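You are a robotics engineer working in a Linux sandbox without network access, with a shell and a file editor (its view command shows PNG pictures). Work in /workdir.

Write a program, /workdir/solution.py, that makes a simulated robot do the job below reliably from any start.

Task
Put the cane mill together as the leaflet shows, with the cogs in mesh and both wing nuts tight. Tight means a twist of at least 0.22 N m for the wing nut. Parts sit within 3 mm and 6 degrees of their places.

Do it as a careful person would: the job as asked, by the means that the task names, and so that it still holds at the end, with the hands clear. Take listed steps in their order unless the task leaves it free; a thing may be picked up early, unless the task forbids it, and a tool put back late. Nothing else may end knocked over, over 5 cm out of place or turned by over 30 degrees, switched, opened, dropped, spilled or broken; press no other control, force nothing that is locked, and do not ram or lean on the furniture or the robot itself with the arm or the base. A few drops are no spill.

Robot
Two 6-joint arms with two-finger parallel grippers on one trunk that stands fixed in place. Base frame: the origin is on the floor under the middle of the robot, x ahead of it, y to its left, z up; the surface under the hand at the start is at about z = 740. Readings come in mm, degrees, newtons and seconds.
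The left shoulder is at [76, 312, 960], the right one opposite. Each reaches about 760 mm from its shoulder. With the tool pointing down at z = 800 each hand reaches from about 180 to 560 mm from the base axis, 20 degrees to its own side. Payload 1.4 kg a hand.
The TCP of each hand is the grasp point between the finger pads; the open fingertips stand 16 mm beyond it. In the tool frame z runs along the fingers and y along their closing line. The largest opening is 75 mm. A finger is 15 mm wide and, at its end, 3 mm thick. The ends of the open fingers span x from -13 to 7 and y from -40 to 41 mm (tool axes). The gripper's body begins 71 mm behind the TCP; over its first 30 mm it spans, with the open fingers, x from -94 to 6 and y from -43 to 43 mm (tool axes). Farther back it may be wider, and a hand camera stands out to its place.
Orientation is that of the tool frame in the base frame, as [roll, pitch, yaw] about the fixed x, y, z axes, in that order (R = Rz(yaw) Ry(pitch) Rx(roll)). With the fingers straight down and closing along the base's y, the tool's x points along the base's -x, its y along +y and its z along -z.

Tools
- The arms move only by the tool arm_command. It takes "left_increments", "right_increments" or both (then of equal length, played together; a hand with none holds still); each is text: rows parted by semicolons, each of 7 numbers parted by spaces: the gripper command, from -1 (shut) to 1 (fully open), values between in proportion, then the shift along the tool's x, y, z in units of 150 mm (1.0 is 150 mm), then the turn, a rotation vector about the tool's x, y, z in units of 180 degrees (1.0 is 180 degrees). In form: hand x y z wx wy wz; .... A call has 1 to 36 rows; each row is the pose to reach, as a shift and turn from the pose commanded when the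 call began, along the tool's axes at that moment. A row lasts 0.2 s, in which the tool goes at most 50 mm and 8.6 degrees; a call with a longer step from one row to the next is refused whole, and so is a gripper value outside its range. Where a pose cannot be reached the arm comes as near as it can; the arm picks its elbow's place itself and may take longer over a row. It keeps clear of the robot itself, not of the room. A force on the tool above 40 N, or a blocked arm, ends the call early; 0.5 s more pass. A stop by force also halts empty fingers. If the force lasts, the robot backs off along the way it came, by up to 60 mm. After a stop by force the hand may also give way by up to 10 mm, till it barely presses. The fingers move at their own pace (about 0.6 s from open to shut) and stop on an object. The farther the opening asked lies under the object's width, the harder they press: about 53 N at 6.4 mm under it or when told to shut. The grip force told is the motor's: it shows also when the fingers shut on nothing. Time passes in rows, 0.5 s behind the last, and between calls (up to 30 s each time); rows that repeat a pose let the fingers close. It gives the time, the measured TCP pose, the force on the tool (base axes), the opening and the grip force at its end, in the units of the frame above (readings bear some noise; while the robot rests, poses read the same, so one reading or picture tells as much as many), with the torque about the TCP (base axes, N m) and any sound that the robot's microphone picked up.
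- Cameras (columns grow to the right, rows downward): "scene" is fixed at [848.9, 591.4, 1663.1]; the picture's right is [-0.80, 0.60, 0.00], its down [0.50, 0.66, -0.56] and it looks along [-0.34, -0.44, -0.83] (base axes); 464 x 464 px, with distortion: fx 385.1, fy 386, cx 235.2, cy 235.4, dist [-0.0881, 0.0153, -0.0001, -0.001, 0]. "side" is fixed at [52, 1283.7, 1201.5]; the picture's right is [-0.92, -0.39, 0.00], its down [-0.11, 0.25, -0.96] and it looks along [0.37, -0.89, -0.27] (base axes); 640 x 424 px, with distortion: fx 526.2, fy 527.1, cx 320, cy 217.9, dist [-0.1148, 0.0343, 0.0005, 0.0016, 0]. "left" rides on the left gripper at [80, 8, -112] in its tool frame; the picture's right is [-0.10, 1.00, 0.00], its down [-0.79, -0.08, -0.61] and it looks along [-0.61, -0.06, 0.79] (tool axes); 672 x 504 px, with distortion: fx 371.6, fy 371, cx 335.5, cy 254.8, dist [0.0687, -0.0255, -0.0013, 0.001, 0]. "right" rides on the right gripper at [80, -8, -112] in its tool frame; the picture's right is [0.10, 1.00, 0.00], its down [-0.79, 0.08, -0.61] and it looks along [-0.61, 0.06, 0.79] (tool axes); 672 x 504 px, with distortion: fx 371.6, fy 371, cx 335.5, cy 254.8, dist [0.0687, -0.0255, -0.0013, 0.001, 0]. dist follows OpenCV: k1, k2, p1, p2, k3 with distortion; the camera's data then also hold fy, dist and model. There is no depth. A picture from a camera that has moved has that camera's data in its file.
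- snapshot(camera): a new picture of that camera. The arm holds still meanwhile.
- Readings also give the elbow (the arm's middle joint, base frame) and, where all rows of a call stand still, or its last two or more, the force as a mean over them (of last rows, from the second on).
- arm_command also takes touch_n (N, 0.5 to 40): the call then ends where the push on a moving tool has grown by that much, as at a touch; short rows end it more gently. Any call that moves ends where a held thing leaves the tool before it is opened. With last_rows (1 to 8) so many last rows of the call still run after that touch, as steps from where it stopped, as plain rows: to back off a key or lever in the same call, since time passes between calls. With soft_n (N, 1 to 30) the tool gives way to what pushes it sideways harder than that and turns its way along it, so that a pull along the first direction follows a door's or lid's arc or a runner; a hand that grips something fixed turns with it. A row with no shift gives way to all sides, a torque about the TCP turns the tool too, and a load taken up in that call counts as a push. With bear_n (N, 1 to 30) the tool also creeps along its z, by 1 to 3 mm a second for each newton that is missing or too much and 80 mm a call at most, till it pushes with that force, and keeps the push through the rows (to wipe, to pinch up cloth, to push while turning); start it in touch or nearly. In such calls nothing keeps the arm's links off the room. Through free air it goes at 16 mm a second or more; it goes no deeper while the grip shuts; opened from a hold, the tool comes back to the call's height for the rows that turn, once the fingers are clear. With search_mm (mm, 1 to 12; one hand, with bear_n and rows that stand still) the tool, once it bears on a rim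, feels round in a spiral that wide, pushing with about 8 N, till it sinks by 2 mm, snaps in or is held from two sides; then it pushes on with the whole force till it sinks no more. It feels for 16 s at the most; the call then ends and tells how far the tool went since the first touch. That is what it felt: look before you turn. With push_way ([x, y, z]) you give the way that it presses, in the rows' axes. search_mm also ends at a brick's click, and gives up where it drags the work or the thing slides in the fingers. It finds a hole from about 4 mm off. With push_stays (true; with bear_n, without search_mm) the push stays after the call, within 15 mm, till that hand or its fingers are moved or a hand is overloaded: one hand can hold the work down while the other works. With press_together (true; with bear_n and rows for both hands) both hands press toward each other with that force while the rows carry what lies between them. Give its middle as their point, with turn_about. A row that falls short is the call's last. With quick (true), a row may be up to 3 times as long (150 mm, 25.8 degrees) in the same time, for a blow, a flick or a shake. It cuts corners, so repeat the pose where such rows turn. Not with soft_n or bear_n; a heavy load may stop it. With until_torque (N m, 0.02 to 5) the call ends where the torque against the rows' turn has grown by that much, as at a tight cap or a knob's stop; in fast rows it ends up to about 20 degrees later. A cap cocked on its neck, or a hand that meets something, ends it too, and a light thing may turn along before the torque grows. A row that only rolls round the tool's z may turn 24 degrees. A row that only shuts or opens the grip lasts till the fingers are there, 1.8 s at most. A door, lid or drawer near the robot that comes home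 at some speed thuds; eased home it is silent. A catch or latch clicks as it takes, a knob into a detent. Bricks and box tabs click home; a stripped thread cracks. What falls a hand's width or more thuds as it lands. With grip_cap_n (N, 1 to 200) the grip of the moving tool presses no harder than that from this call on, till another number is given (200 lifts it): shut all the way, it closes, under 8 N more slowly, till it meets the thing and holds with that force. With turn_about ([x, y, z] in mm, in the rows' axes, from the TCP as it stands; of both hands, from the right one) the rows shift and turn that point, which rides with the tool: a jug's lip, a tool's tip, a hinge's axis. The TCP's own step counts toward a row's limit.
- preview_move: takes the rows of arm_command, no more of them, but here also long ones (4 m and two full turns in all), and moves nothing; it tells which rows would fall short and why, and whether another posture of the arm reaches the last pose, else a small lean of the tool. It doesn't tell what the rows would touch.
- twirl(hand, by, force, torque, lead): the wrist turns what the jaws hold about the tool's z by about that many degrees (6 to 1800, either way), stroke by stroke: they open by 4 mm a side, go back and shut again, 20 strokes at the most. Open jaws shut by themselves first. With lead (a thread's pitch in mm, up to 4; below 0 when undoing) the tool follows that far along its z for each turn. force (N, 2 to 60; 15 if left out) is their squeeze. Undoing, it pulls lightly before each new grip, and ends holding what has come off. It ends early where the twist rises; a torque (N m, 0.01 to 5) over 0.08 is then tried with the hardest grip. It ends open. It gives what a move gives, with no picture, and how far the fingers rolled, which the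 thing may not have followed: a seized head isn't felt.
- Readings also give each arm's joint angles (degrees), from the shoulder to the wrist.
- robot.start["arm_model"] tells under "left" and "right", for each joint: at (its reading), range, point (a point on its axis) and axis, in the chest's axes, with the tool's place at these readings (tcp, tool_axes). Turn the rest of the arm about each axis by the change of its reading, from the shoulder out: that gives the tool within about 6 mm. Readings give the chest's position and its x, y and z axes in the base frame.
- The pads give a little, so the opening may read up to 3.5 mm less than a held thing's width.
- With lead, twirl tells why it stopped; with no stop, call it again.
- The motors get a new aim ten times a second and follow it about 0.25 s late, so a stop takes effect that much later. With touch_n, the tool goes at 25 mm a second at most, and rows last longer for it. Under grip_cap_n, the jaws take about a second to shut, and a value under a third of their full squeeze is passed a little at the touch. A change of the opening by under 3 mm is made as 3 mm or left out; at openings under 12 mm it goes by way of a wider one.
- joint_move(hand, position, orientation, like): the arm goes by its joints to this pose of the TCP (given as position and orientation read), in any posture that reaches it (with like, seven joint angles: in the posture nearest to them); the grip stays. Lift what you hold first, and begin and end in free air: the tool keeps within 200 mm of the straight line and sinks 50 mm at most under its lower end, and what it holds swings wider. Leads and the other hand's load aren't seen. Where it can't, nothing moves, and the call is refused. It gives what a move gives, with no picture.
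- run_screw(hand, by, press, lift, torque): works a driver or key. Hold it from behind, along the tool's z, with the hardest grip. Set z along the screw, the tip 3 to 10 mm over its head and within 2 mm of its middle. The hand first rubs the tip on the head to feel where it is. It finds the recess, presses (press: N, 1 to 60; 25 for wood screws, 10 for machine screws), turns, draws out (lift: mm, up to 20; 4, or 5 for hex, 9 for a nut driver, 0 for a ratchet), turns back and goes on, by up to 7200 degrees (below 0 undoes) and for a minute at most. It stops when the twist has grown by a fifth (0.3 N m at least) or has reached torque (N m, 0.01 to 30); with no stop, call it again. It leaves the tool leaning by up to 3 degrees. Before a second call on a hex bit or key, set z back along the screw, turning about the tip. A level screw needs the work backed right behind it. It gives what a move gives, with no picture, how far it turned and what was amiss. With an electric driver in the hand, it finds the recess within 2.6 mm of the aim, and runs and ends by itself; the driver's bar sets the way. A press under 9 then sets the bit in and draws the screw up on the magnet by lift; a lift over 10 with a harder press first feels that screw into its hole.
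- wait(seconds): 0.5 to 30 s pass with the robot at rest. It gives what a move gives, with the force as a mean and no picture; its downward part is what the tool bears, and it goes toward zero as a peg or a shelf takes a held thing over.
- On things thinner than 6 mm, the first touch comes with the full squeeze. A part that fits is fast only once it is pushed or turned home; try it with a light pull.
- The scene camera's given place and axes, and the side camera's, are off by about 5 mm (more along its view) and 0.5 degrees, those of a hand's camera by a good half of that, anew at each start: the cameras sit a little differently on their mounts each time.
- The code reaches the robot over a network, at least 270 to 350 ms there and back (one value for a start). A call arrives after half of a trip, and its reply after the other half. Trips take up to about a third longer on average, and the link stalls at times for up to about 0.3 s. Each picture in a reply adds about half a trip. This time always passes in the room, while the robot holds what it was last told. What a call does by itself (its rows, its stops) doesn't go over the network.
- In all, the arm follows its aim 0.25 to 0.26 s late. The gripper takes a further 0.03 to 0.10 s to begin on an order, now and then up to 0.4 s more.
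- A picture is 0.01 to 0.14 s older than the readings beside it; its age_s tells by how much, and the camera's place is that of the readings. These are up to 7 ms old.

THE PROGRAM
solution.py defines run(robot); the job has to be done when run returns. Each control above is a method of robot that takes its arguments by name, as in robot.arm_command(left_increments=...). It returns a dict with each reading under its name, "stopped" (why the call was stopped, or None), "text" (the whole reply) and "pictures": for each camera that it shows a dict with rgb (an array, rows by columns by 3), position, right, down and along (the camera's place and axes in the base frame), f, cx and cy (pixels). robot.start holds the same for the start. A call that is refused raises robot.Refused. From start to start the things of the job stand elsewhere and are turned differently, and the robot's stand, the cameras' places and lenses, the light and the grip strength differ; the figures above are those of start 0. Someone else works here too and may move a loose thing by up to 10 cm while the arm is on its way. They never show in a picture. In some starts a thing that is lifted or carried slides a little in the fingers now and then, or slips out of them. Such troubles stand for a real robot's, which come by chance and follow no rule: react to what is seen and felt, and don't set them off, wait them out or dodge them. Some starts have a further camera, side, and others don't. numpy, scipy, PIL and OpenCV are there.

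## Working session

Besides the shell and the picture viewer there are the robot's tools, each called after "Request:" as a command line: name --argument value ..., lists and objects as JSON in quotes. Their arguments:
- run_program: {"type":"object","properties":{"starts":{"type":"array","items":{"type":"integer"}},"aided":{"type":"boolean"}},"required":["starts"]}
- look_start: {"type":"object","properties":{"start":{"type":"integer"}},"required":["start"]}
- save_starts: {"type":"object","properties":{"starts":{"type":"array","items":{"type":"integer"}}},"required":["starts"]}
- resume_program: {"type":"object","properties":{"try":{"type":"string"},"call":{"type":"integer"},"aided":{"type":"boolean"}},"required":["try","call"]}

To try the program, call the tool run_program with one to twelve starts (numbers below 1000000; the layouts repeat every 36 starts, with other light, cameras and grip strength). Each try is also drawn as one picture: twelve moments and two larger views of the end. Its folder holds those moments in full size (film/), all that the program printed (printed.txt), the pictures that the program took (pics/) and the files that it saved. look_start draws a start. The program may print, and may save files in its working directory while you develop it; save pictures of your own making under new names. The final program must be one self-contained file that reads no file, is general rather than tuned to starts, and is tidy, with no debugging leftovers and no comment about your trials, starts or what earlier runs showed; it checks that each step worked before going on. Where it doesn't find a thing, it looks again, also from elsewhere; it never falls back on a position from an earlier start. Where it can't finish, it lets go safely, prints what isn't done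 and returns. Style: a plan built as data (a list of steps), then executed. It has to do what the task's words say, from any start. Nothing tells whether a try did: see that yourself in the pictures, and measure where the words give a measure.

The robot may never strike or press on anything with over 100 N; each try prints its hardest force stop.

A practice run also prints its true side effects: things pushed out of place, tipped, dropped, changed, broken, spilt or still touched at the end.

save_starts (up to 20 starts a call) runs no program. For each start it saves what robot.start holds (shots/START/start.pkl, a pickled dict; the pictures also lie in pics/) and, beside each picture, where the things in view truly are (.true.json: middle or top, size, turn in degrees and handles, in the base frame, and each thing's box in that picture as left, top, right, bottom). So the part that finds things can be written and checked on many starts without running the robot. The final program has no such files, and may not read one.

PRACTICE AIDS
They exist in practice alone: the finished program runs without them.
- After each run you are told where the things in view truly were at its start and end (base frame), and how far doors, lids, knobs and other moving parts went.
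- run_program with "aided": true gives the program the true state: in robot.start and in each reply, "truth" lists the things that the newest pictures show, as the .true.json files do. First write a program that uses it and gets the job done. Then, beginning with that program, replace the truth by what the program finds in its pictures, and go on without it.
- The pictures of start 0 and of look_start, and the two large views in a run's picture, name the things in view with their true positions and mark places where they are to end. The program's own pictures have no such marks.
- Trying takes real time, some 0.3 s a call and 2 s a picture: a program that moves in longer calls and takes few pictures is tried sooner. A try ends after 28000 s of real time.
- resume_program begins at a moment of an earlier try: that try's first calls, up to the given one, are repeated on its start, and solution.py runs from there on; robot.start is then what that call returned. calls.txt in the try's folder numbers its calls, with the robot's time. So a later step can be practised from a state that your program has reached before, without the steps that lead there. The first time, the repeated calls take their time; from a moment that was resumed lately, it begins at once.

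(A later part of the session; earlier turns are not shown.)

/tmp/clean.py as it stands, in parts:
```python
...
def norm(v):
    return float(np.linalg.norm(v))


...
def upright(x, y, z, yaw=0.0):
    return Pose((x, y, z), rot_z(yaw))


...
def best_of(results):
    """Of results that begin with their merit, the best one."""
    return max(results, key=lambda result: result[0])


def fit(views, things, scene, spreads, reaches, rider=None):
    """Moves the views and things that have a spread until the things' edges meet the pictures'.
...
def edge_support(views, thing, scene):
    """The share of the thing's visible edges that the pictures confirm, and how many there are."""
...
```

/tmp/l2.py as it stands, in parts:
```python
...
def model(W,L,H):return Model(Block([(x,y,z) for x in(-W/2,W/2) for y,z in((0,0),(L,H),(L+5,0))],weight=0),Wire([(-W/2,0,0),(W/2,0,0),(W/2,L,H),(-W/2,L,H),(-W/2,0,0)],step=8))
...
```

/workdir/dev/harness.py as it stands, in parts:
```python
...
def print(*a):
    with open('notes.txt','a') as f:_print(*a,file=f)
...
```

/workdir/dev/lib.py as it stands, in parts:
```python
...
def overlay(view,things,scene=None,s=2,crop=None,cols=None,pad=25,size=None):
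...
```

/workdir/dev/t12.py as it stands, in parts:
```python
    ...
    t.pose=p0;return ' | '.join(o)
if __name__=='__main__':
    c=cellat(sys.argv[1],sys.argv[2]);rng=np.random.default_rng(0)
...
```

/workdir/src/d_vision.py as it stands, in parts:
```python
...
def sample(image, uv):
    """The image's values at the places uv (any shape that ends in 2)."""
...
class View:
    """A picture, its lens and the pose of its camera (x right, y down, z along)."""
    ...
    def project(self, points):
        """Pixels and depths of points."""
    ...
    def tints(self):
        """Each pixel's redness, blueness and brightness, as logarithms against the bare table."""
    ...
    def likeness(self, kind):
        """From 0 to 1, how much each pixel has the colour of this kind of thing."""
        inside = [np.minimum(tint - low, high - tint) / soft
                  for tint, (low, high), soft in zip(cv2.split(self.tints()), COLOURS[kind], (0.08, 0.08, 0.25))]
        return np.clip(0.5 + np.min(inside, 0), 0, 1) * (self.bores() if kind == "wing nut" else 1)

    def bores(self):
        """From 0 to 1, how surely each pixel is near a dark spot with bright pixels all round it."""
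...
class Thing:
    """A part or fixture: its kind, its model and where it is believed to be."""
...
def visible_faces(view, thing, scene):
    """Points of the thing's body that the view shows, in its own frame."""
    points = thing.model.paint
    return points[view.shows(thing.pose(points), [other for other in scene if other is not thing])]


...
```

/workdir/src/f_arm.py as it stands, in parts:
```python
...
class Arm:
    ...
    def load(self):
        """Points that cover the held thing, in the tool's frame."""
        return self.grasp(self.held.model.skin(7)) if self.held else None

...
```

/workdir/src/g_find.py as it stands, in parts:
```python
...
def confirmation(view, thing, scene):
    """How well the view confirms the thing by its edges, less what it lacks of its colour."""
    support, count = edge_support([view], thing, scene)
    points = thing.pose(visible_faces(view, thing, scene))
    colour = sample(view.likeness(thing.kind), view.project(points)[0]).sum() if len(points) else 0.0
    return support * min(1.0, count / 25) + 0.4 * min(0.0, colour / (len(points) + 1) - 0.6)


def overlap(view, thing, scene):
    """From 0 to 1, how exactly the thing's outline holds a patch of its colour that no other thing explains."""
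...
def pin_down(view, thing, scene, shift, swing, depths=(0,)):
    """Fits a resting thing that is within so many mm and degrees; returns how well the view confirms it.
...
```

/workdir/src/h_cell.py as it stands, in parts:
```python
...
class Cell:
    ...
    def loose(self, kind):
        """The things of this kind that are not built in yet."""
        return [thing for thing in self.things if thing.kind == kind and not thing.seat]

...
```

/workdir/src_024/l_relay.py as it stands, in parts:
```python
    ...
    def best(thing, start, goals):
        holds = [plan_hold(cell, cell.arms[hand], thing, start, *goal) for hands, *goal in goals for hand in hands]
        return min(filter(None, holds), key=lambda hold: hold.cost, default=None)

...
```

```bash
cd /workdir/src; cat j_grasp.py; cat ../dev/lib.py; sed -n '/^COLOURS/,$p' c_models.py
```

```text
# ---------------------------------------------------------------------------- taking a thing

END, TIP, PAD = (0, 0, 13), (0, 0, 9), (-3, 0, 1)       # places between the fingers, in the tool's frame
TAKING = (0, 50)                                        # heights over a thing that the hand which takes it has to reach
SQUARE, LENGTHWISE, CROSSWISE = (0, 90, 180, 270), (0, 180), (90, 270)


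class Grip(NamedTuple):
    """A way to hold a thing: its point lies at the pad, across the width. A rough one will not do for fitting."""
    point: tuple
    width: float
    pad: tuple
    headings: tuple = tuple(range(0, 360, 10))      # of the hand, in the thing's frame
    cost: float = 0.0
    rough: bool = False
    bank: float = 0.0                               # at 90 degrees, the fingers close along the thing's axis
    spare: float = 8.0                              # room beside each open finger

    def tool(self, heading, pitch):
        """The tool's pose in the thing's frame."""
        R = aimed(heading, pitch, self.bank)
        return Pose(self.point - R @ self.pad, R)

    @functools.lru_cache(None)
    def spun(self, angle):
        """The bare grip, as it lies once the thing has been turned about its axis by this angle."""
        return self._replace(point=tuple(np.round(rot_z(angle) @ self.point, 3) + 0.0), spare=0, cost=0)


def end_to_end(length, pad=TIP):
    """The grips on both ends of a thing that lies on its side."""
    return [Grip((0, 0, length / 2), length, pad, cost=4, rough=True, bank=bank) for bank in (-90, 90)]


GRIPS = {
    "bush": [Grip((0, 0, 17), 28, TIP), Grip((0, 0, 14.5), 28, TIP, cost=2, rough=True),
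             Grip((0, 0, 3), 19.5, TIP, cost=3, rough=True), *end_to_end(19),
             *[Grip((0, 0, 11), 30, TIP, cost=12, rough=True, bank=bank) for bank in (-60, -30, 30, 60)]],
    "side roller": [Grip((0, 0, 104), 12, PAD), Grip((0, 0, 48), 44, TIP, cost=3, rough=True)],
    "drive roller": [Grip((0, 0, 106), 12, PAD), Grip((0, 0, 48), 44, TIP, cost=3, rough=True)],
    "post": [Grip((0, 0, 56), 30, PAD, SQUARE), Grip((0, 0, 68), 30, PAD, SQUARE, 1),
             Grip((0, 0, 60), 30, TIP, SQUARE, 3),
             Grip((0, 0, 41), 30, TIP, SQUARE, 3, True), Grip((0, 0, 74), 30, END, SQUARE, 5, True)],
    "beam": [Grip((x, 0, 11), 44, TIP, LENGTHWISE, abs(x) / 6, abs(x) > 20) for x in (0, -15, 15, -35, 35, -60, 60)],
    "guide": [Grip((0, 0, 48), 66, PAD, CROSSWISE), Grip((0, 0, 48), 14, PAD, LENGTHWISE),
              *[Grip((0, y, 45), 66, TIP, CROSSWISE, 3, True) for y in (-3, 3)], *end_to_end(62, END),
              Grip((0, 0, 56), 66, END, CROSSWISE, 4, True)],
    "strainer": [Grip((0, 0, 18), 44, TIP), Grip((0, 0, 21), 44, TIP, cost=1),
                 Grip((0, 0, 8), 44, TIP, cost=3, rough=True),
                 *end_to_end(24, (0, 0, 22))],
    "crank": [Grip((0, 0, 14), 26, TIP, LENGTHWISE), Grip((0, 0, 22.5), 26, TIP, CROSSWISE, 2),
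              Grip((60, 0, 9), 15.4, TIP, LENGTHWISE, 3), Grip((0, 0, 20), 26, END, CROSSWISE, 4, True),
              *end_to_end(23)],
    "grip": [Grip((0, 0, 26), 25, PAD), Grip((0, 0, 28), 25, TIP, cost=3), *end_to_end(46)],
    "wing nut": [Grip((0, 0, 10), 16.4, TIP, LENGTHWISE), *end_to_end(11, END),
                 *[Grip((0, y, 15), 43, END, CROSSWISE, 7, True) for y in (-3, 0, 3)]],
}


class Hold(NamedTuple):
    """A plan for one hand to carry a thing: the tool in the thing's frame, and where the thing goes."""
    cost: float
    arm: Arm
    thing: Thing
    grip: Grip
    tool: Pose
    goal: Pose
    final: bool = True      # not to a stop on the way


def gape(width, spare):
    return min(75.0, width + 2 * spare)


def cheapest(holds):
    return min(filter(None, holds), key=lambda hold: hold.cost, default=None)


def least_gap(points, things):
    return min(thing.model.gaps(thing.pose.inv()(points)).min() for thing in things)


def resting_places(cell, thing, stance, period):
    """Poses in this stance, turned in various ways, on free table near the middle."""
    others, skin = cell.besides(thing), thing.model.skin(9)
    spots = list(itertools.product(range(330, 640, 20), range(-440, 441, 40))) + cell.dice.uniform(-6, 6, 2)
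    spots = sorted(spots, key=lambda spot: norm((spot - cell.bed.pose((0, -155, 0))[:2]) * (1.5, 1)))
    for yaw in range(0, period, 30):
        turned = upright(0, 0, TABLE, cell.bed.pose.yaw + yaw) @ stance
        for spot in spots:
            pose = turned.shifted((*(spot - turned(thing.model.middle)[:2]), 0))
            points = pose(skin)
            if points[:, 0].min() > NEAR_EDGE + 25 and least_gap(points, others) > 28:
                yield pose
                break


class Planner:
    """Finds how the hands can carry one thing to a step's place, with all others standing as they do.

    At a stop on the table the thing changes hands, is turned, or is stood up by a quarter turn.
    """

    def __init__(self, cell, thing, step, gone=None):
        self.cell, self.thing, self.step, self.others = cell, thing, step, cell.besides(thing, gone)
        self.place = cell.bed.pose @ step.place
        self.grips = GRIPS[thing.kind] + [grip._replace(spare=4.0, cost=grip.cost + 8) for grip in GRIPS[thing.kind]]
        for name in ("strain", "squeeze", "takings", "stops", "onward"):
            setattr(self, name, functools.lru_cache(None)(getattr(self, name)))

    def strain(self, arm, pose, heights, grip, heading, pitch):
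        """The cost of the arm's posture with this grip, which it has to keep at these heights over the pose."""
        R = pose.R @ aimed(heading, pitch, grip.bank)
        if abs(R[2, 1]) > (0.45 if heights == TAKING else 0.12) or R[2, 2] > -0.3 or R[2, 0] > 0.72:
            return np.inf
        tool = pose @ grip.tool(heading, pitch)
        *_, lean, roll = unchain(tool.shifted(-arm.shoulder))
        room = -1 if abs(roll) > HIGHEST[5] + 5 else min(arm.room(tool.shifted(UP * height)) for height in heights)
        awkward = abs(roll) / 40 + abs(lean) / 25 + 2.2 * abs(R[2, 0] / R[2, 2]) + 20 * abs(R[2, 1])
        return np.inf if room < 1 else 30 / (room + 1) + awkward + 60 * max(R[2, 0] - 0.55, -R[2, 0] - 0.77, 0)

    def squeeze(self, arm, pose, heights, grip, heading, pitch):
        """The cost of how near the open hand comes to the thing itself and to others."""
        tool, taking = grip.tool(heading, pitch), heights == TAKING
        own = hand_balls(2 * round(gape(grip.width, grip.spare if taking else 5) / 2), arm.side)
        for height in (0, 6, 12) if taking else (0,):
            gaps = self.thing.model.gaps(tool(own[:, :3]) + height * pose.R[2])
            if (gaps - own[:, 3] - 6 * (own[:, 2] < -60)).min() < 1:
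                return np.inf
        postures = [arm.posture_for((pose @ tool).shifted(UP * (heights[0] + height))) for height in (0, 12, 25, 45)]
        opening = gape(grip.width, grip.spare if taking else 4)
        if self.cell.clearances(arm, postures[:1], self.others, opening)[0] < -2:
            return np.inf
        gap = self.cell.clearances(arm, postures, self.others, opening, tips=False).min()
        return np.inf if gap < 1.5 else 24 / min(gap, 12) - 2

    def takings(self, arm, start):
        """The ways (cost, grip, heading, pitch) in which the arm reaches the thing."""
        ways = [(grip.cost + self.strain(arm, start, TAKING, grip.spun(0), *way), grip, *way)
                for grip in self.grips
                for way in itertools.product(grip.headings, [0] if grip.bank else range(-180, 180, 5))]
        return sorted((way for way in ways if way[0] < np.inf), key=lambda way: way[0])

    def hold(self, arm, start, goal, final=True):
        """The best way for this arm to carry the thing from start to the goal: the step's place, or a stop.

        A thing that is tipped on the way to a stop may be let go while it still leans.
        """
        step, kind, best, least = self.step, self.thing.kind, None, np.inf
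        heights = (step.let_go, max(step.entry, step.via[2]) + 18) if final else (0, 38)
        slack = 0 if final or abs(start.tilt - goal.tilt) < 30 else LEANS.get(kind, 0)
        for first, grip, heading, pitch in self.takings(arm, start):
            if first > least or final and grip.rough:
                continue
            ends = [(grip.spun(spin), (heading + spin) % 360, pitch + lean)
                    for spin in range(0, 360, PERIODS.get(kind, 10))
                    for lean in ({0} if grip.bank else {0, slack, -slack})]
            costs = [first + self.strain(arm, goal, heights, *end) + 2 * (end[2] != pitch) for end in ends]
            for cost, end in sorted(zip(costs, ends)):
                if cost < least:
                    cost += self.squeeze(arm, start, TAKING, grip, heading, pitch)
                if cost < least:
                    cost += self.squeeze(arm, goal, heights, *end)
                if cost < least:
                    tool, least = grip.tool(heading, pitch), cost
                    best = Hold(cost, arm, self.thing, grip, tool, goal @ Grip.tool(*end) @ tool.inv(), final)
        return best

    def stops(self, lying):
        kind = self.thing.kind
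        period = 360 if lying else PERIODS.get(kind, 30) * (not kind.endswith("roller"))
        return [pose for stance in STANCES[kind][lying:][:1]
                for pose in resting_places(self.cell, self.thing, stance, period)]

    def onward(self, start, count):
        """The best first carry from this pose by way of so many stops at the most, at the cost of the whole way."""
        arms = self.cell.arms
        if not count:
            return cheapest(self.hold(arms[hand], start, self.place) for hand in self.step.hands)
        best = self.onward(start, count - 1)
        if not best or best.cost > (25 if start.tilt > 45 else 13):
            for stop in self.stops(False) + (self.stops(True) if start.tilt > 45 and start is self.thing.pose else []):
                rest, toll = self.onward(stop, count - 1), 6 if stop.tilt > 45 else 2
                if rest and (not best or rest.cost + toll + 2 < best.cost):
                    hold = cheapest(self.hold(arm, start, stop, False) for arm in arms.values())
                    weight = 0.3 if start.tilt < 45 else 0.8
                    best = cheapest([best, hold and hold._replace(cost=rest.cost + toll + weight * hold.cost)])
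        return best


def plan_carry(cell, step, things):
    """The next carry of one of the things on its way to the step's place, or None."""
    planners = [Planner(cell, thing, step) for thing in things]
    for count in range(4):
        best = cheapest(planner.onward(planner.thing.pose, count) for planner in planners)
        if best and (best.cost < 13 or count > 1 or count and best.cost < 40):
            break
    return best


def plan_clearing(cell, step, thing):
    """A carry that takes a loose part away from where it keeps the hands from the thing, or None."""
    parts = [part for kind in GRIPS for part in cell.loose(kind) if part is not thing]
    for part in sorted(parts, key=lambda part: least_gap(thing.pose(thing.model.corners), [part]))[:3]:
        if Planner(cell, thing, step, part).onward(thing.pose, 2):
            planner = Planner(cell, part, step)
            return cheapest(planner.hold(arm, part.pose, stop, False)
                            for stop in planner.stops(False) for arm in cell.arms.values())
    return None


def close_on(arm, goal):
    """From just over it, brings the open fingers to the goal pose."""
    arm.aim(TIP, goal, 1.5)
    for short in (2.0, 0.3, 0.0):
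        if arm.tool(TIP)[2] - goal(TIP)[2] > 1.3:
            arm.sink(TIP, goal(TIP)[2] + short, free=short > 1)


def seize(cell, hold):
    """Goes over the thing, looks at it from near and from nearer, and grips it."""
    arm, thing, width = hold.arm, hold.thing, hold.grip.width
    others, spin = cell.besides(thing), thing.kind in PERIODS or thing.pose.tilt > 45

    def over(height):
        return (thing.pose @ hold.tool).shifted(UP * height)

    cell.make_way(arm, [over(0)])
    cell.go(arm, cell.way_out(arm, over(60), gape(width, 14)), opening=gape(width, 14), rest=2)
    support = pin_down(cell.picture(arm), thing, others, 8, 8 * spin, DEPTHS)
    note("far", support, thing.pose.p)
    if support < 0.27:
        raise Lost(thing, "is not where it was")
    arm.slide(over(25), opening=gape(width, hold.grip.spare), rest=2)
    nearer = pin_down(cell.picture(arm), thing, others, 4, 3 * spin, DEPTHS[:3])
    note("near", nearer, thing.pose.p)
    if nearer < 0.45 * support:
        raise Lost(thing, "has been moved")
    arm.slide(over(10), 40, rest=2)
    close_on(arm, over(0))
    grasp = arm.tool.inv() @ thing.pose
    arm.grip(0, grip_cap_n=200)
    if not (0.55 * width if hold.grip.rough else width - 4.5) < arm.width < width + 2.5:
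        arm.slacken(gape(max(width, arm.width), hold.grip.spare))
        arm.slide(over(60), 40, learn=False)
        raise Lost(thing, "was missed by the fingers")
    point = grasp(hold.grip.point)
    if len(hold.grip.headings) <= len(SQUARE) or hold.grip.bank:
        grasp = grasp.turned_about(point, turn(np.degrees(np.cross(grasp.R @ hold.tool.R[:, 1], (0, 1, 0)))))
    thing.haunts = [thing.pose, hold.goal]
    arm.held, arm.grasp, arm.span = thing, grasp.shifted((0, -point[1], 0)), arm.width


def lift(cell, arm):
    """Raises the held thing straight up until it is free of all others."""
    others, skin = cell.besides(arm.held), arm.tool(arm.load())
    for rise in (48, 70, 100, 130):
        if least_gap(skin + UP * rise, others) > 3:
            break
    arm.slide(arm.tool.shifted(UP * rise), 40, learn=False)


def let_go(cell, arm, pose):
    """Opens the fingers as far as there is room, and rises till the camera shows the thing."""
    thing, spares = arm.held, (10, 8, 6, 4)
    roomy = [cell.clearances(arm, [arm.posture], opening=gape(arm.width, spare), tips=False)[0] > 3 for spare in spares]
    arm.held, thing.pose, thing.haunts = None, pose, []
    arm.slacken(gape(arm.width, spares[np.argmax(roomy[:-1] + [True])]))
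    top = thing.pose(thing.model.corners)[:, 2].max()
    arm.slide(arm.tool.shifted(UP * max(top + 30 - arm.tool.p[2], 25)), 50, rest=2, learn=False)


"""loads the source pieces as one namespace"""
import glob,sys,os
os.environ.setdefault('OPENBLAS_NUM_THREADS','1')
for _f in sorted(glob.glob('/workdir/src/[a-y]_*.py')): exec(compile(open(_f).read(),_f,'exec'),globals())
sys.path.insert(0,'/workdir/dev')
import pickle
from mont import mont
np.set_printoptions(suppress=True,linewidth=200,precision=2)
def overlay(view,things,scene=None,s=2,crop=None,cols=None,pad=25,size=None):
    allp=[]
    for t in things:
        p,tn,w=visible_edges(view,t,scene or things)
        allp.append(view.project(t.pose(p))[0])
    if crop=='auto':
        a=np.vstack(allp) if sum(map(len,allp)) else np.array([[300,200.]]);c=(a.min(0)+a.max(0))/2;r=(a.max(0)-a.min(0)).max()/2+pad;crop=(c[0]-r,c[1]-r,c[0]+r,c[1]+r)
    x0,y0,x1,y1=crop or (0,0,*view.size)
    if size: s=size/(x1-x0)
    M=np.array([[s,0,-x0*s],[0,s,-y0*s]],float)
    im=cv2.warpAffine(np.ascontiguousarray(view.rgb[:,:,::-1]),M,(int(round((x1-x0)*s)),int(round((y1-y0)*s))),flags=cv2.INTER_CUBIC)
    for k,uv in enumerate(allp):
        for u in uv: cv2.circle(im,tuple(int(v) for v in (u-[x0,y0])*s*16),16,(cols or [(255,0,255),(255,255,0),(0,255,255)])[k%len(cols or 'abc')],-1,cv2.LINE_AA,4)
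    return im
def dimfit(views,build,D,free,cams=None,reaches=(4,3,2,1.5,1,1,.8,.8),prior=3.0,camsig=(1,.2),verbose=True,poses=None):
    """build(D)->list of things (or build(D,i) per view); fits D[free] and camera poses"""
    P0=[v.pose for v in views];D0=dict(D);n=len(free);nc=len(views) if cams else 0
    for reach in reaches:
        T=build(D);Td=[build({**D,k:D[k]+1e-3}) for k in free]
        H=np.zeros((n+6*nc,)*2);g=np.zeros(n+6*nc);res=[]
        for i,v in enumerate(views):
            Ti=T[i] if isinstance(T[0],list) else T;Tdi=[x[i] if isinstance(T[0],list) else x for x in Td]
            for j,t in enumerate(Ti):
                if getattr(t,'passive',False):continue
                p,tn,w=t.model.edges(t.pose.inv()(v.pose.p));k=w>0;P=t.pose(p);k[k]=v.shows(P[k],Ti)
                if k.sum()<3:continue
                uv,nn,off,conf=match_edges(v,P[k],tn[k]@t.pose.R.T,reach);sl=edge_slopes(v,P[k],nn)
                J=np.zeros((k.sum(),n+6*nc))
                for a,x in enumerate(Tdi):
                    p2=x[j].pose(x[j].model.edges(x[j].pose.inv()(v.pose.p))[0])
                    if len(p2)==len(P):
                        d=(p2[k]-P[k])/1e-3
                        if len(d) and abs(d).max()<20:J[:,a]=(d*sl).sum(1)
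                if cams:J[:,n+6*i:n+6*i+6]=-step_slopes(sl,P[k],v.pose.p)
                W=w[k]*conf/(1+(off/(0.5*reach))**2)**2/0.5**2
                H+=J.T@(J*W[:,None]);g+=J.T@(W*off);res.append(off[conf>.5])
        pw=np.r_[np.full(n,prior**-2.),np.tile([camsig[0]**-2.]*3+[camsig[1]**-2.]*3,nc)]
        e=np.r_[[D[k]-D0[k] for k in free],np.ravel([v.pose.minus(p) for v,p in zip(views,P0)][:nc])]
        H+=np.diag(pw);d=np.linalg.solve(H,g-pw*e)
        for a,k in enumerate(free):D[k]+=d[a]
        for i in range(nc):views[i].pose=views[i].pose.nudged(d[n+6*i:n+6*i+6])
    sd=np.sqrt(np.diag(np.linalg.inv(H)))
    if verbose:print('med|res|',np.median(abs(np.concatenate(res))).round(3),' '.join(f'{k}={D[k]:.2f}({s:.2f})' for k,s in zip(free,sd)))
    return D
import json
def load(run):
    d=glob.glob(f'/workdir/runs/{run}')[0];D=pickle.load(open(d+'/log.pkl','rb'));D['dir']=d
    D['views']=[e for e in D['log'] if e['k']=='view'];D['moves']=[e for e in D['log'] if e['k']=='move']
    fs=sorted((f for f in glob.glob(d+'/pics/*.png') if not os.path.basename(f).startswith('000') and ('left' in f or 'right' in f)),key=lambda f:int(os.path.basename(f).split('_')[0]))
    for e,f in zip(D['views'][::-1],fs[::-1]):e['file']=f
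    return D
def getview(D,e):
    f=e['file'];p=json.load(open(f[:-3]+'json'));p['rgb']=cv2.imread(f)[:,:,::-1]
    v=View(p);v.pose=Pose(e['p'],e['R']);v.screens=[(hand_model(round(e['width'])),Pose(*e['mount']).inv(),1.5)];return v
def things_of(L): return [Thing(k,Pose(p,R)) for k,p,R in L if k in MODELS]
NAMES={'brass bush':'bush','long drive roller':'drive roller','side roller':'side roller','mill post':'post','green top beam':'beam','cane guide':'guide','juice strainer':'strainer','red crank':'crank','crank grip':'grip'}
def truth(s,bed=None):
    T=json.load(open(f'/workdir/shots/{s%36}/pics/000_scene.true.json'));T=T.get('things',T);out=[]
    W=(bed@upright(520,40,774,-90).inv()) if bed else Pose()
    for t in T:
        k=NAMES[t['name']];p=upright(*t['centre'][:2],t['foot_top_z'][0],t['yaw'])
        if k=='crank':p=p@upright(-57.5,0,0)
        out.append(Thing(k,W@p))
    R=[t for t in out if t.kind=='drive roller']
    if R: out.append(Thing('rack',R[0].pose@upright(0,0,-6,90)))
    return out
def survey_views(D):
    V=[]
    for e in D['views']:
        v=getview(D,e)
        if abs(v.on_level([[336,120]],774)[0][1])>220:V.append(v)
    return V
COLOURS = {
    "bed": GREEN, "beam": GREEN, "rack": WOOD, "post": WOOD, "side roller": IRON_RED, "drive roller": IRON_RED,
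    "bush": ((-0.05, 0.55), (-1.05, -0.46), (-2, 0.8)),
    "guide": ((0.08, 0.45), (-1.5, -0.8), (-1.3, 0.6)),
    "crank": ((0.6, 1.5), (-0.3, 0.25), (-2.2, 0.3)),
    "grip": ((0.1, 0.48), (-0.33, 0.08), (-3, -0.7)),
    "strainer": ((-0.22, 0.04), (-0.06, 0.25), (-2, -0.35)),
    "wing nut": ((-0.25, 0.12), (-0.2, 0.25), (-4, 2)),
}

# ---------------------------------------------------------------------------------- the hands
# A finger's sections are (z, least x, greatest x, thickness) in the tool's frame.

FINGER = ((15.5, -6, 6, 2.6), (6.7, -13, 6.6, 4.2), (-11.5, -29, 6.7, 7.4), (-31, -46, 7, 15),
          (-52, -78, 7, 24), (-71, -94, 7, 24))
FINGER_LINES = (((7.2, 2.7, 13.6), (7.3, 7.3, -12.7), (7.5, 9.6, -19.7), (7.6, 14.6, -31.7), (7.6, 23.4, -52.7)),
                ((-5.3, 0.25, 13.1), (-12.1, 0.1, 5.4), (-23.9, 0.55, -8.1), (-38.9, 1.55, -25.1)),
                ((6.4, 0.3, 14.1), (6.4, 1.7, 14.1)))
PALM = box((-94, 7), (-43, 43), (-101, -71), weight=0)
WRIST = Model(box((-85, 0), (-40, 40), (-210, -101), weight=0), box((0, 106), (-30, 30), (-140, -97), weight=0))
FOREARM = Model(box((-60, 60), (-48, 48), (0, 300), weight=0))


@functools.lru_cache(None)
def hand_model(opening):
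    return Model(PALM, *[Block([(x, side * (opening / 2 + y), z) for z, *xs, thickness in sections
                                for x in xs for y in (0, thickness)], weight=0)
                         for side in (-1, 1) for sections in (FINGER[:3], FINGER[2:])])


def finger_outline(opening):
    return Model(PALM, *[Wire([(x, side * (opening / 2 + y), z) for x, y, z in line], step=1.5)
                         for side in (-1, 1) for line in FINGER_LINES])


def beads(a, b, radius):
    """Balls (x, y, z, radius) that fill a rod from a to b."""
    count = int(norm(np.subtract(b, a)) / (0.7 * radius)) + 2
    return np.c_[np.linspace(a, b, count), np.full(count, radius)]


@functools.lru_cache(None)
def hand_balls(opening, side):
    fingers = Model(*hand_model(opening).solids[1:])
    fine, coarse = fingers.skin(4.5), hand_model(opening).skin(7.5)
    points = np.vstack([fine[fine[:, 2] > -20], coarse[coarse[:, 2] <= -20]])
    return np.vstack([np.c_[points, np.zeros(len(points))], beads((-44, 0, -125), (-44, 0, -170), 35),
                      beads((-10, 0, -125), (70, 8 * side, -122), 12), [(85, 8 * side, -118, 21)]])
```

```bash
cd /workdir/dev; sed -n 10,30p ../src/c_models.py; sed -n 60,80p ../src/c_models.py; grep -n "def snapshot" -A14 ../src/f_arm.py; cat > n1.py <<'E'
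from lib import *
R='/workdir/runs/033_start240/pics/'
def gv(n,w=40):
    f=glob.glob(R+f'{n:03d}_*.png')[0];p=json.load(open(f[:-3]+'json'));p['rgb']=cv2.imread(f)[:,:,::-1]
    return View(p)
def on_level(v,uv,z):
    K=np.array([[v.focal[0],0,v.centre[0]],[0,v.focal[1],v.centre[1]],[0,0,1]])
    x=cv2.undistortPoints(np.float32([[uv]]),K,v.dist)[0,0];d=v.pose.R@np.r_[x,1]
    return v.pose.p+d*(z-v.pose.p[2])/d[2]
L={441:(200,112),444:(310,192),446:(240,130),449:(420,145),451:(440,180),464:(332,200),467:(335,135),470:(332,155),472:(335,122),474:(490,228),476:(330,240),480:(342,125),483:(332,158),485:(325,150),487:(328,128)}
if __name__=='__main__':
  ims=[]
  for n,uv in L.items():
    v=gv(n);best=[]
    for yaw in range(0,180,20):
        t=Thing('wing nut',upright(*on_level(v,uv,747)[:2],740,yaw))
        s=pin_down(v,t,[],6,10,(0,-5,5,-11,11,-18,18))
        fit([v],[t],[],{t:loose(2,2,2,3,3,3)},(3,2,1.5,1,1))
        best.append((edge_support([v],t,[])[0],t.pose,s))
    e,t.pose,s=best_of(best);pts=t.pose(visible_faces(v,t,[]));uv=v.project(pts)[0]
    print(n,t.pose.p,round(t.pose.yaw),round(t.pose.tilt),'edge %.2f count %.0f'%edge_support([v],t,[]),'conf %.2f'%confirmation(v,t,[]),'like %.2f bores %.2f'%(sample(v.likeness('wing nut'),uv).mean(),sample(v.bores(),uv).mean()),'ovl %.2f'%overlap(v,t,[]),'tint',sample(v.tints(),uv).mean(0),'dist %.0f'%norm(v.pose.p-t.pose.p),'elev %.0f'%np.degrees(np.arcsin((v.pose.p-t.pose.p)[2]/norm(v.pose.p-t.pose.p))))
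    a=overlay(v,[t],crop='auto',size=224,pad=12);t2=Thing('wing nut',t.pose);b=overlay(v,[t],crop='auto',size=224,pad=12,cols=[None]) if 0 else None
    c=v.project(t.pose(t.model.middle)[None])[0][0].astype(int);r=55
    raw=cv2.resize(cv2.copyMakeBorder(v.rgb[:,:,::-1],r,r,r,r,0)[c[1]:c[1]+2*r,c[0]:c[0]+2*r],(224,224),interpolation=cv2.INTER_CUBIC);cv2.putText(raw,str(n),(4,16),0,.5,(0,255,255),1)
    ims.append(np.hstack([raw,a[:224,:224]]))
  cv2.imwrite('m0.png',np.vstack([np.hstack(ims[i:i+3]) for i in range(0,15,3)]))
E
time python3 n1.py
```

```text
def roller(*top):
    tooth = [(r, side * half, z) for r, half in ((21, 2.8), (28.8, 1.6)) for side in (-1, 1) for z in (72, 81)]
    tooth += [(r, 0, z) for r in (21, 28.8) for z in (69, 84)]
    teeth = [Block(tooth @ rot_z(30 * k).T, weight=0.15) for k in range(12)]
    return Model(Round(6, 1, 16, weights=(0.5, 1, 0)), Round(22, 16, 86, weights=(1, 1, 1)), *teeth, *top)


def wing_nut():
    outline = [(6, 1.5), (6, 10), (11.3, 19.2), (18, 20.8), (21.8, 16), (20.3, 8), (15, 3)]
    wings = [Block([(side * x, y, z) for x, z in outline for y in (-2.2, 2.2)], weight=0.6, floor=11, step=1.5)
             for side in (-1, 1)]
    return Model(Round(8.2, 0, 11, weights=(0.2, 0.3, 1), step=1.5), Rim(4.45, 11, weight=2, step=1.5),
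                 Rim(4.45, 0, weight=2, step=1.5, faces_up=False), *wings)


def guide():
    window = [(14.4 * np.cos(angle), 38.3 + 14.4 * np.sin(angle)) for angle in np.linspace(0, 2 * np.pi, 17)]
    return Model(box((-33, 33), (-7, 7), (0, 62)), *[Wire([(x, y, z) for x, z in window], 0.7, 3) for y in (-7, 7)])


SHEET = (-211, 0, 0), (211, 0, 0), (211, 143, 260), (-211, 143, 260)

WEIGHTS = {"side roller": 2.4, "drive roller": 2.6, "beam": 4.7, "post": 0.5, "guide": 0.7, "crank": 0.6}      # newtons


def laid(kind, R):
    """The pose in which a thing with these axes touches the level z = 0."""
    return Pose((0, 0, -(MODELS[kind].corners @ R[2]).min()), R)


# The ways in which each part can rest: upright, on its side, and then any others.
STANCES = {kind: [laid(kind, R) for R in (np.eye(3), *others)] for kind, others in {
    "bush": (rot_y(90), rot_y(67), rot_y(180)), "strainer": (rot_y(90), rot_y(180)), "grip": (rot_y(87),),
    "post": (rot_y(90),), "beam": (), "guide": (rot_x(90), rot_y(90)),
    "side roller": (rot_y(84) @ rot_z(15),), "drive roller": (rot_y(84) @ rot_z(15),),
    "crank": (rot_y(2.5) @ rot_x(90), rot_y(2.5) @ rot_x(-90), rot_y(-8.5) @ rot_x(180)),
    "wing nut": (rot_x(90), rot_x(120), rot_x(180))}.items()}

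# How far a part may lean when it is let go, and still rock back into its stance.
LEANS = {"bush": 20, "strainer": 20, "wing nut": 20, "crank": 20, "grip": 10, "post": 10, "guide": 5}

# Ranges of redness, blueness and brightness, as logarithms against the bare table.
298:    def snapshot(self):
299-        view = View(self.robot.snapshot(camera=self.name)["pictures"][self.name])
300-        view.pose = self.tool @ self.mount
301-        view.screens = [(hand_model(round(self.width)), self.mount.inv(), 1.5)]
302-        return view
303-
304-    def correct(self, view):
305-        """Takes the hand to be where its fitted view says."""
306-        self.fix = Pose()
307-        self.fix = self.tool.inv() @ view.pose @ self.mount.inv()
308-
309-    def find_mount(self):
310-        """Fits the camera's place on the hand to the outline of the fingers in its first picture."""
311-        view, hand, found = View(self.first_picture), Thing("hand", Pose(), finger_outline(self.width)), []
312-        for shift in itertools.product((0, -4, 4), (0, -3, 3), (0, -7, 7)):
441 [ 479.16 -287.16  747.74] 58 3 edge 0.68 count 101 conf 0.67 like 0.57 bores 0.59 ovl 0.30 tint [ 0.03 -0.05 -0.54] dist 202 elev 43
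444 [ 476.82 -279.58  742.76] 59 3 edge 0.72 count 106 conf 0.72 like 0.88 bores 0.89 ovl 0.30 tint [ 0.01 -0.04 -0.35] dist 240 elev 55
446 [ 479.71 -287.06  747.74] 58 3 edge 0.69 count 101 conf 0.69 like 0.72 bores 0.75 ovl 0.39 tint [ 0.01 -0.02 -0.56] dist 227 elev 43
449 [ 474.4  -286.53  742.53] 58 2 edge 0.67 count 110 conf 0.67 like 0.94 bores 0.94 ovl 0.44 tint [-0.06  0.04 -0.07] dist 219 elev 66
451 [ 472.69 -286.22  741.83] 57 1 edge 0.63 count 110 conf 0.63 like 0.77 bores 0.80 ovl 0.34 tint [-0.04  0.01  0.24] dist 173 elev 61
464 [365.07  55.22 726.59] 15 0 edge 0.27 count 109 conf 0.06 like 0.08 bores 0.08 ovl 0.07 tint [-0.02  0.02  0.31] dist 206 elev 88
467 [364.94  46.66 736.24] 26 1 edge 0.24 count 107 conf 0.01 like 0.02 bores 0.02 ovl 0.03 tint [ 0.   -0.05  0.74] dist 198 elev 66
470 [371.82  50.58 727.19] 79 3 edge 0.42 count 104 conf 0.42 like 0.63 bores 0.63 ovl 0.28 tint [-0.   -0.03 -0.61] dist 208 elev 48
472 [362.02  41.56 721.85] 129 1 edge 0.26 count 110 conf 0.16 like 0.34 bores 0.34 ovl 0.18 tint [-0.03  0.04  0.57] dist 369 elev 68
474 [356.25  53.94 740.13] -14 0 edge 0.27 count 102 conf 0.16 like 0.33 bores 0.39 ovl 0.14 tint [ 0.03 -0.11 -0.05] dist 254 elev 50
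476 [348.81  59.3  737.96] 113 1 edge 0.33 count 100 conf 0.33 like 0.82 bores 0.82 ovl 0.43 tint [-0.02 -0.01 -0.07] dist 283 elev 35
480 [368.46  70.31 735.97] 79 2 edge 0.31 count 100 conf 0.09 like 0.06 bores 0.06 ovl 0.05 tint [-0.    0.01 -0.06] dist 212 elev 41
483 [360.59  44.72 735.83] -6 1 edge 0.26 count 106 conf 0.19 like 0.42 bores 0.42 ovl 0.14 tint [-0.01 -0.02  0.26] dist 201 elev 55
485 [367.55  50.62 730.63] 83 3 edge 0.42 count 104 conf 0.42 like 0.59 bores 0.63 ovl 0.28 tint [-0.01 -0.04 -0.6 ] dist 204 elev 49
487 [359.73  49.38 732.93] 87 1 edge 0.28 count 108 conf 0.28 like 0.85 bores 0.85 ovl 0.38 tint [-0.02  0.03 -0.06] dist 358 elev 69
real	0m21.954s
user	0m21.422s
sys	0m0.217s
```

View /workdir/dev/m0.png

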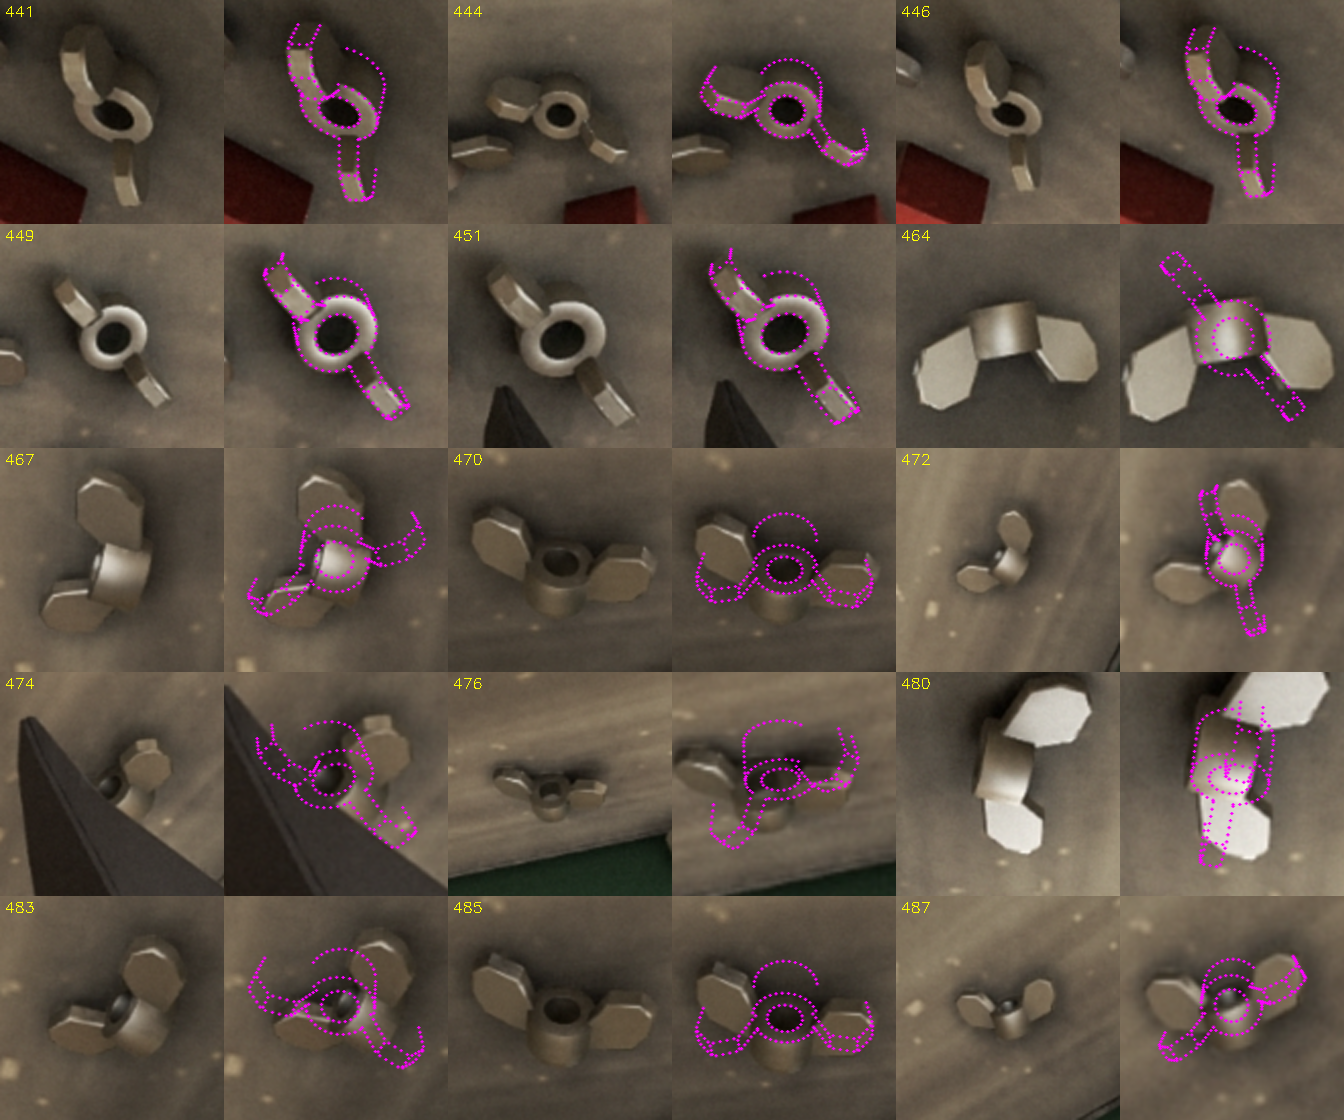

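```bash
cd /workdir/dev; python3 - <<'E'
import cv2,glob,numpy as np
R='/workdir/runs/033_start240/pics/'
ims=[]
for n in (35,38,40,43,387,389,401,403,405,408,410,441,444,446,449,451):
    f=glob.glob(R+f'{n:03d}_*.png')[0];im=cv2.imread(f)[:300,100:572];im=cv2.resize(im,(348,221),interpolation=cv2.INTER_AREA);cv2.putText(im,str(n),(4,16),0,.5,(0,255,255),1);ims.append(im)
a=np.vstack([np.hstack(ims[i:i+4]) for i in range(0,16,4)])
b=[]
for n,(x,y) in {441:(105,55),444:(260,205),446:(150,85),449:(340,155),451:(340,188)}.items():
    im=cv2.copyMakeBorder(cv2.imread(glob.glob(R+f'{n:03d}_*.png')[0]),60,60,60,60,0)[y:y+120,x:x+120];b.append(cv2.resize(im,(278,278),interpolation=cv2.INTER_CUBIC))
b=np.hstack(b);b=cv2.copyMakeBorder(b,0,0,0,a.shape[1]-b.shape[1],0)
cv2.imwrite('m0.png',np.vstack([a,b]))
E
```

```text
(no output)
```

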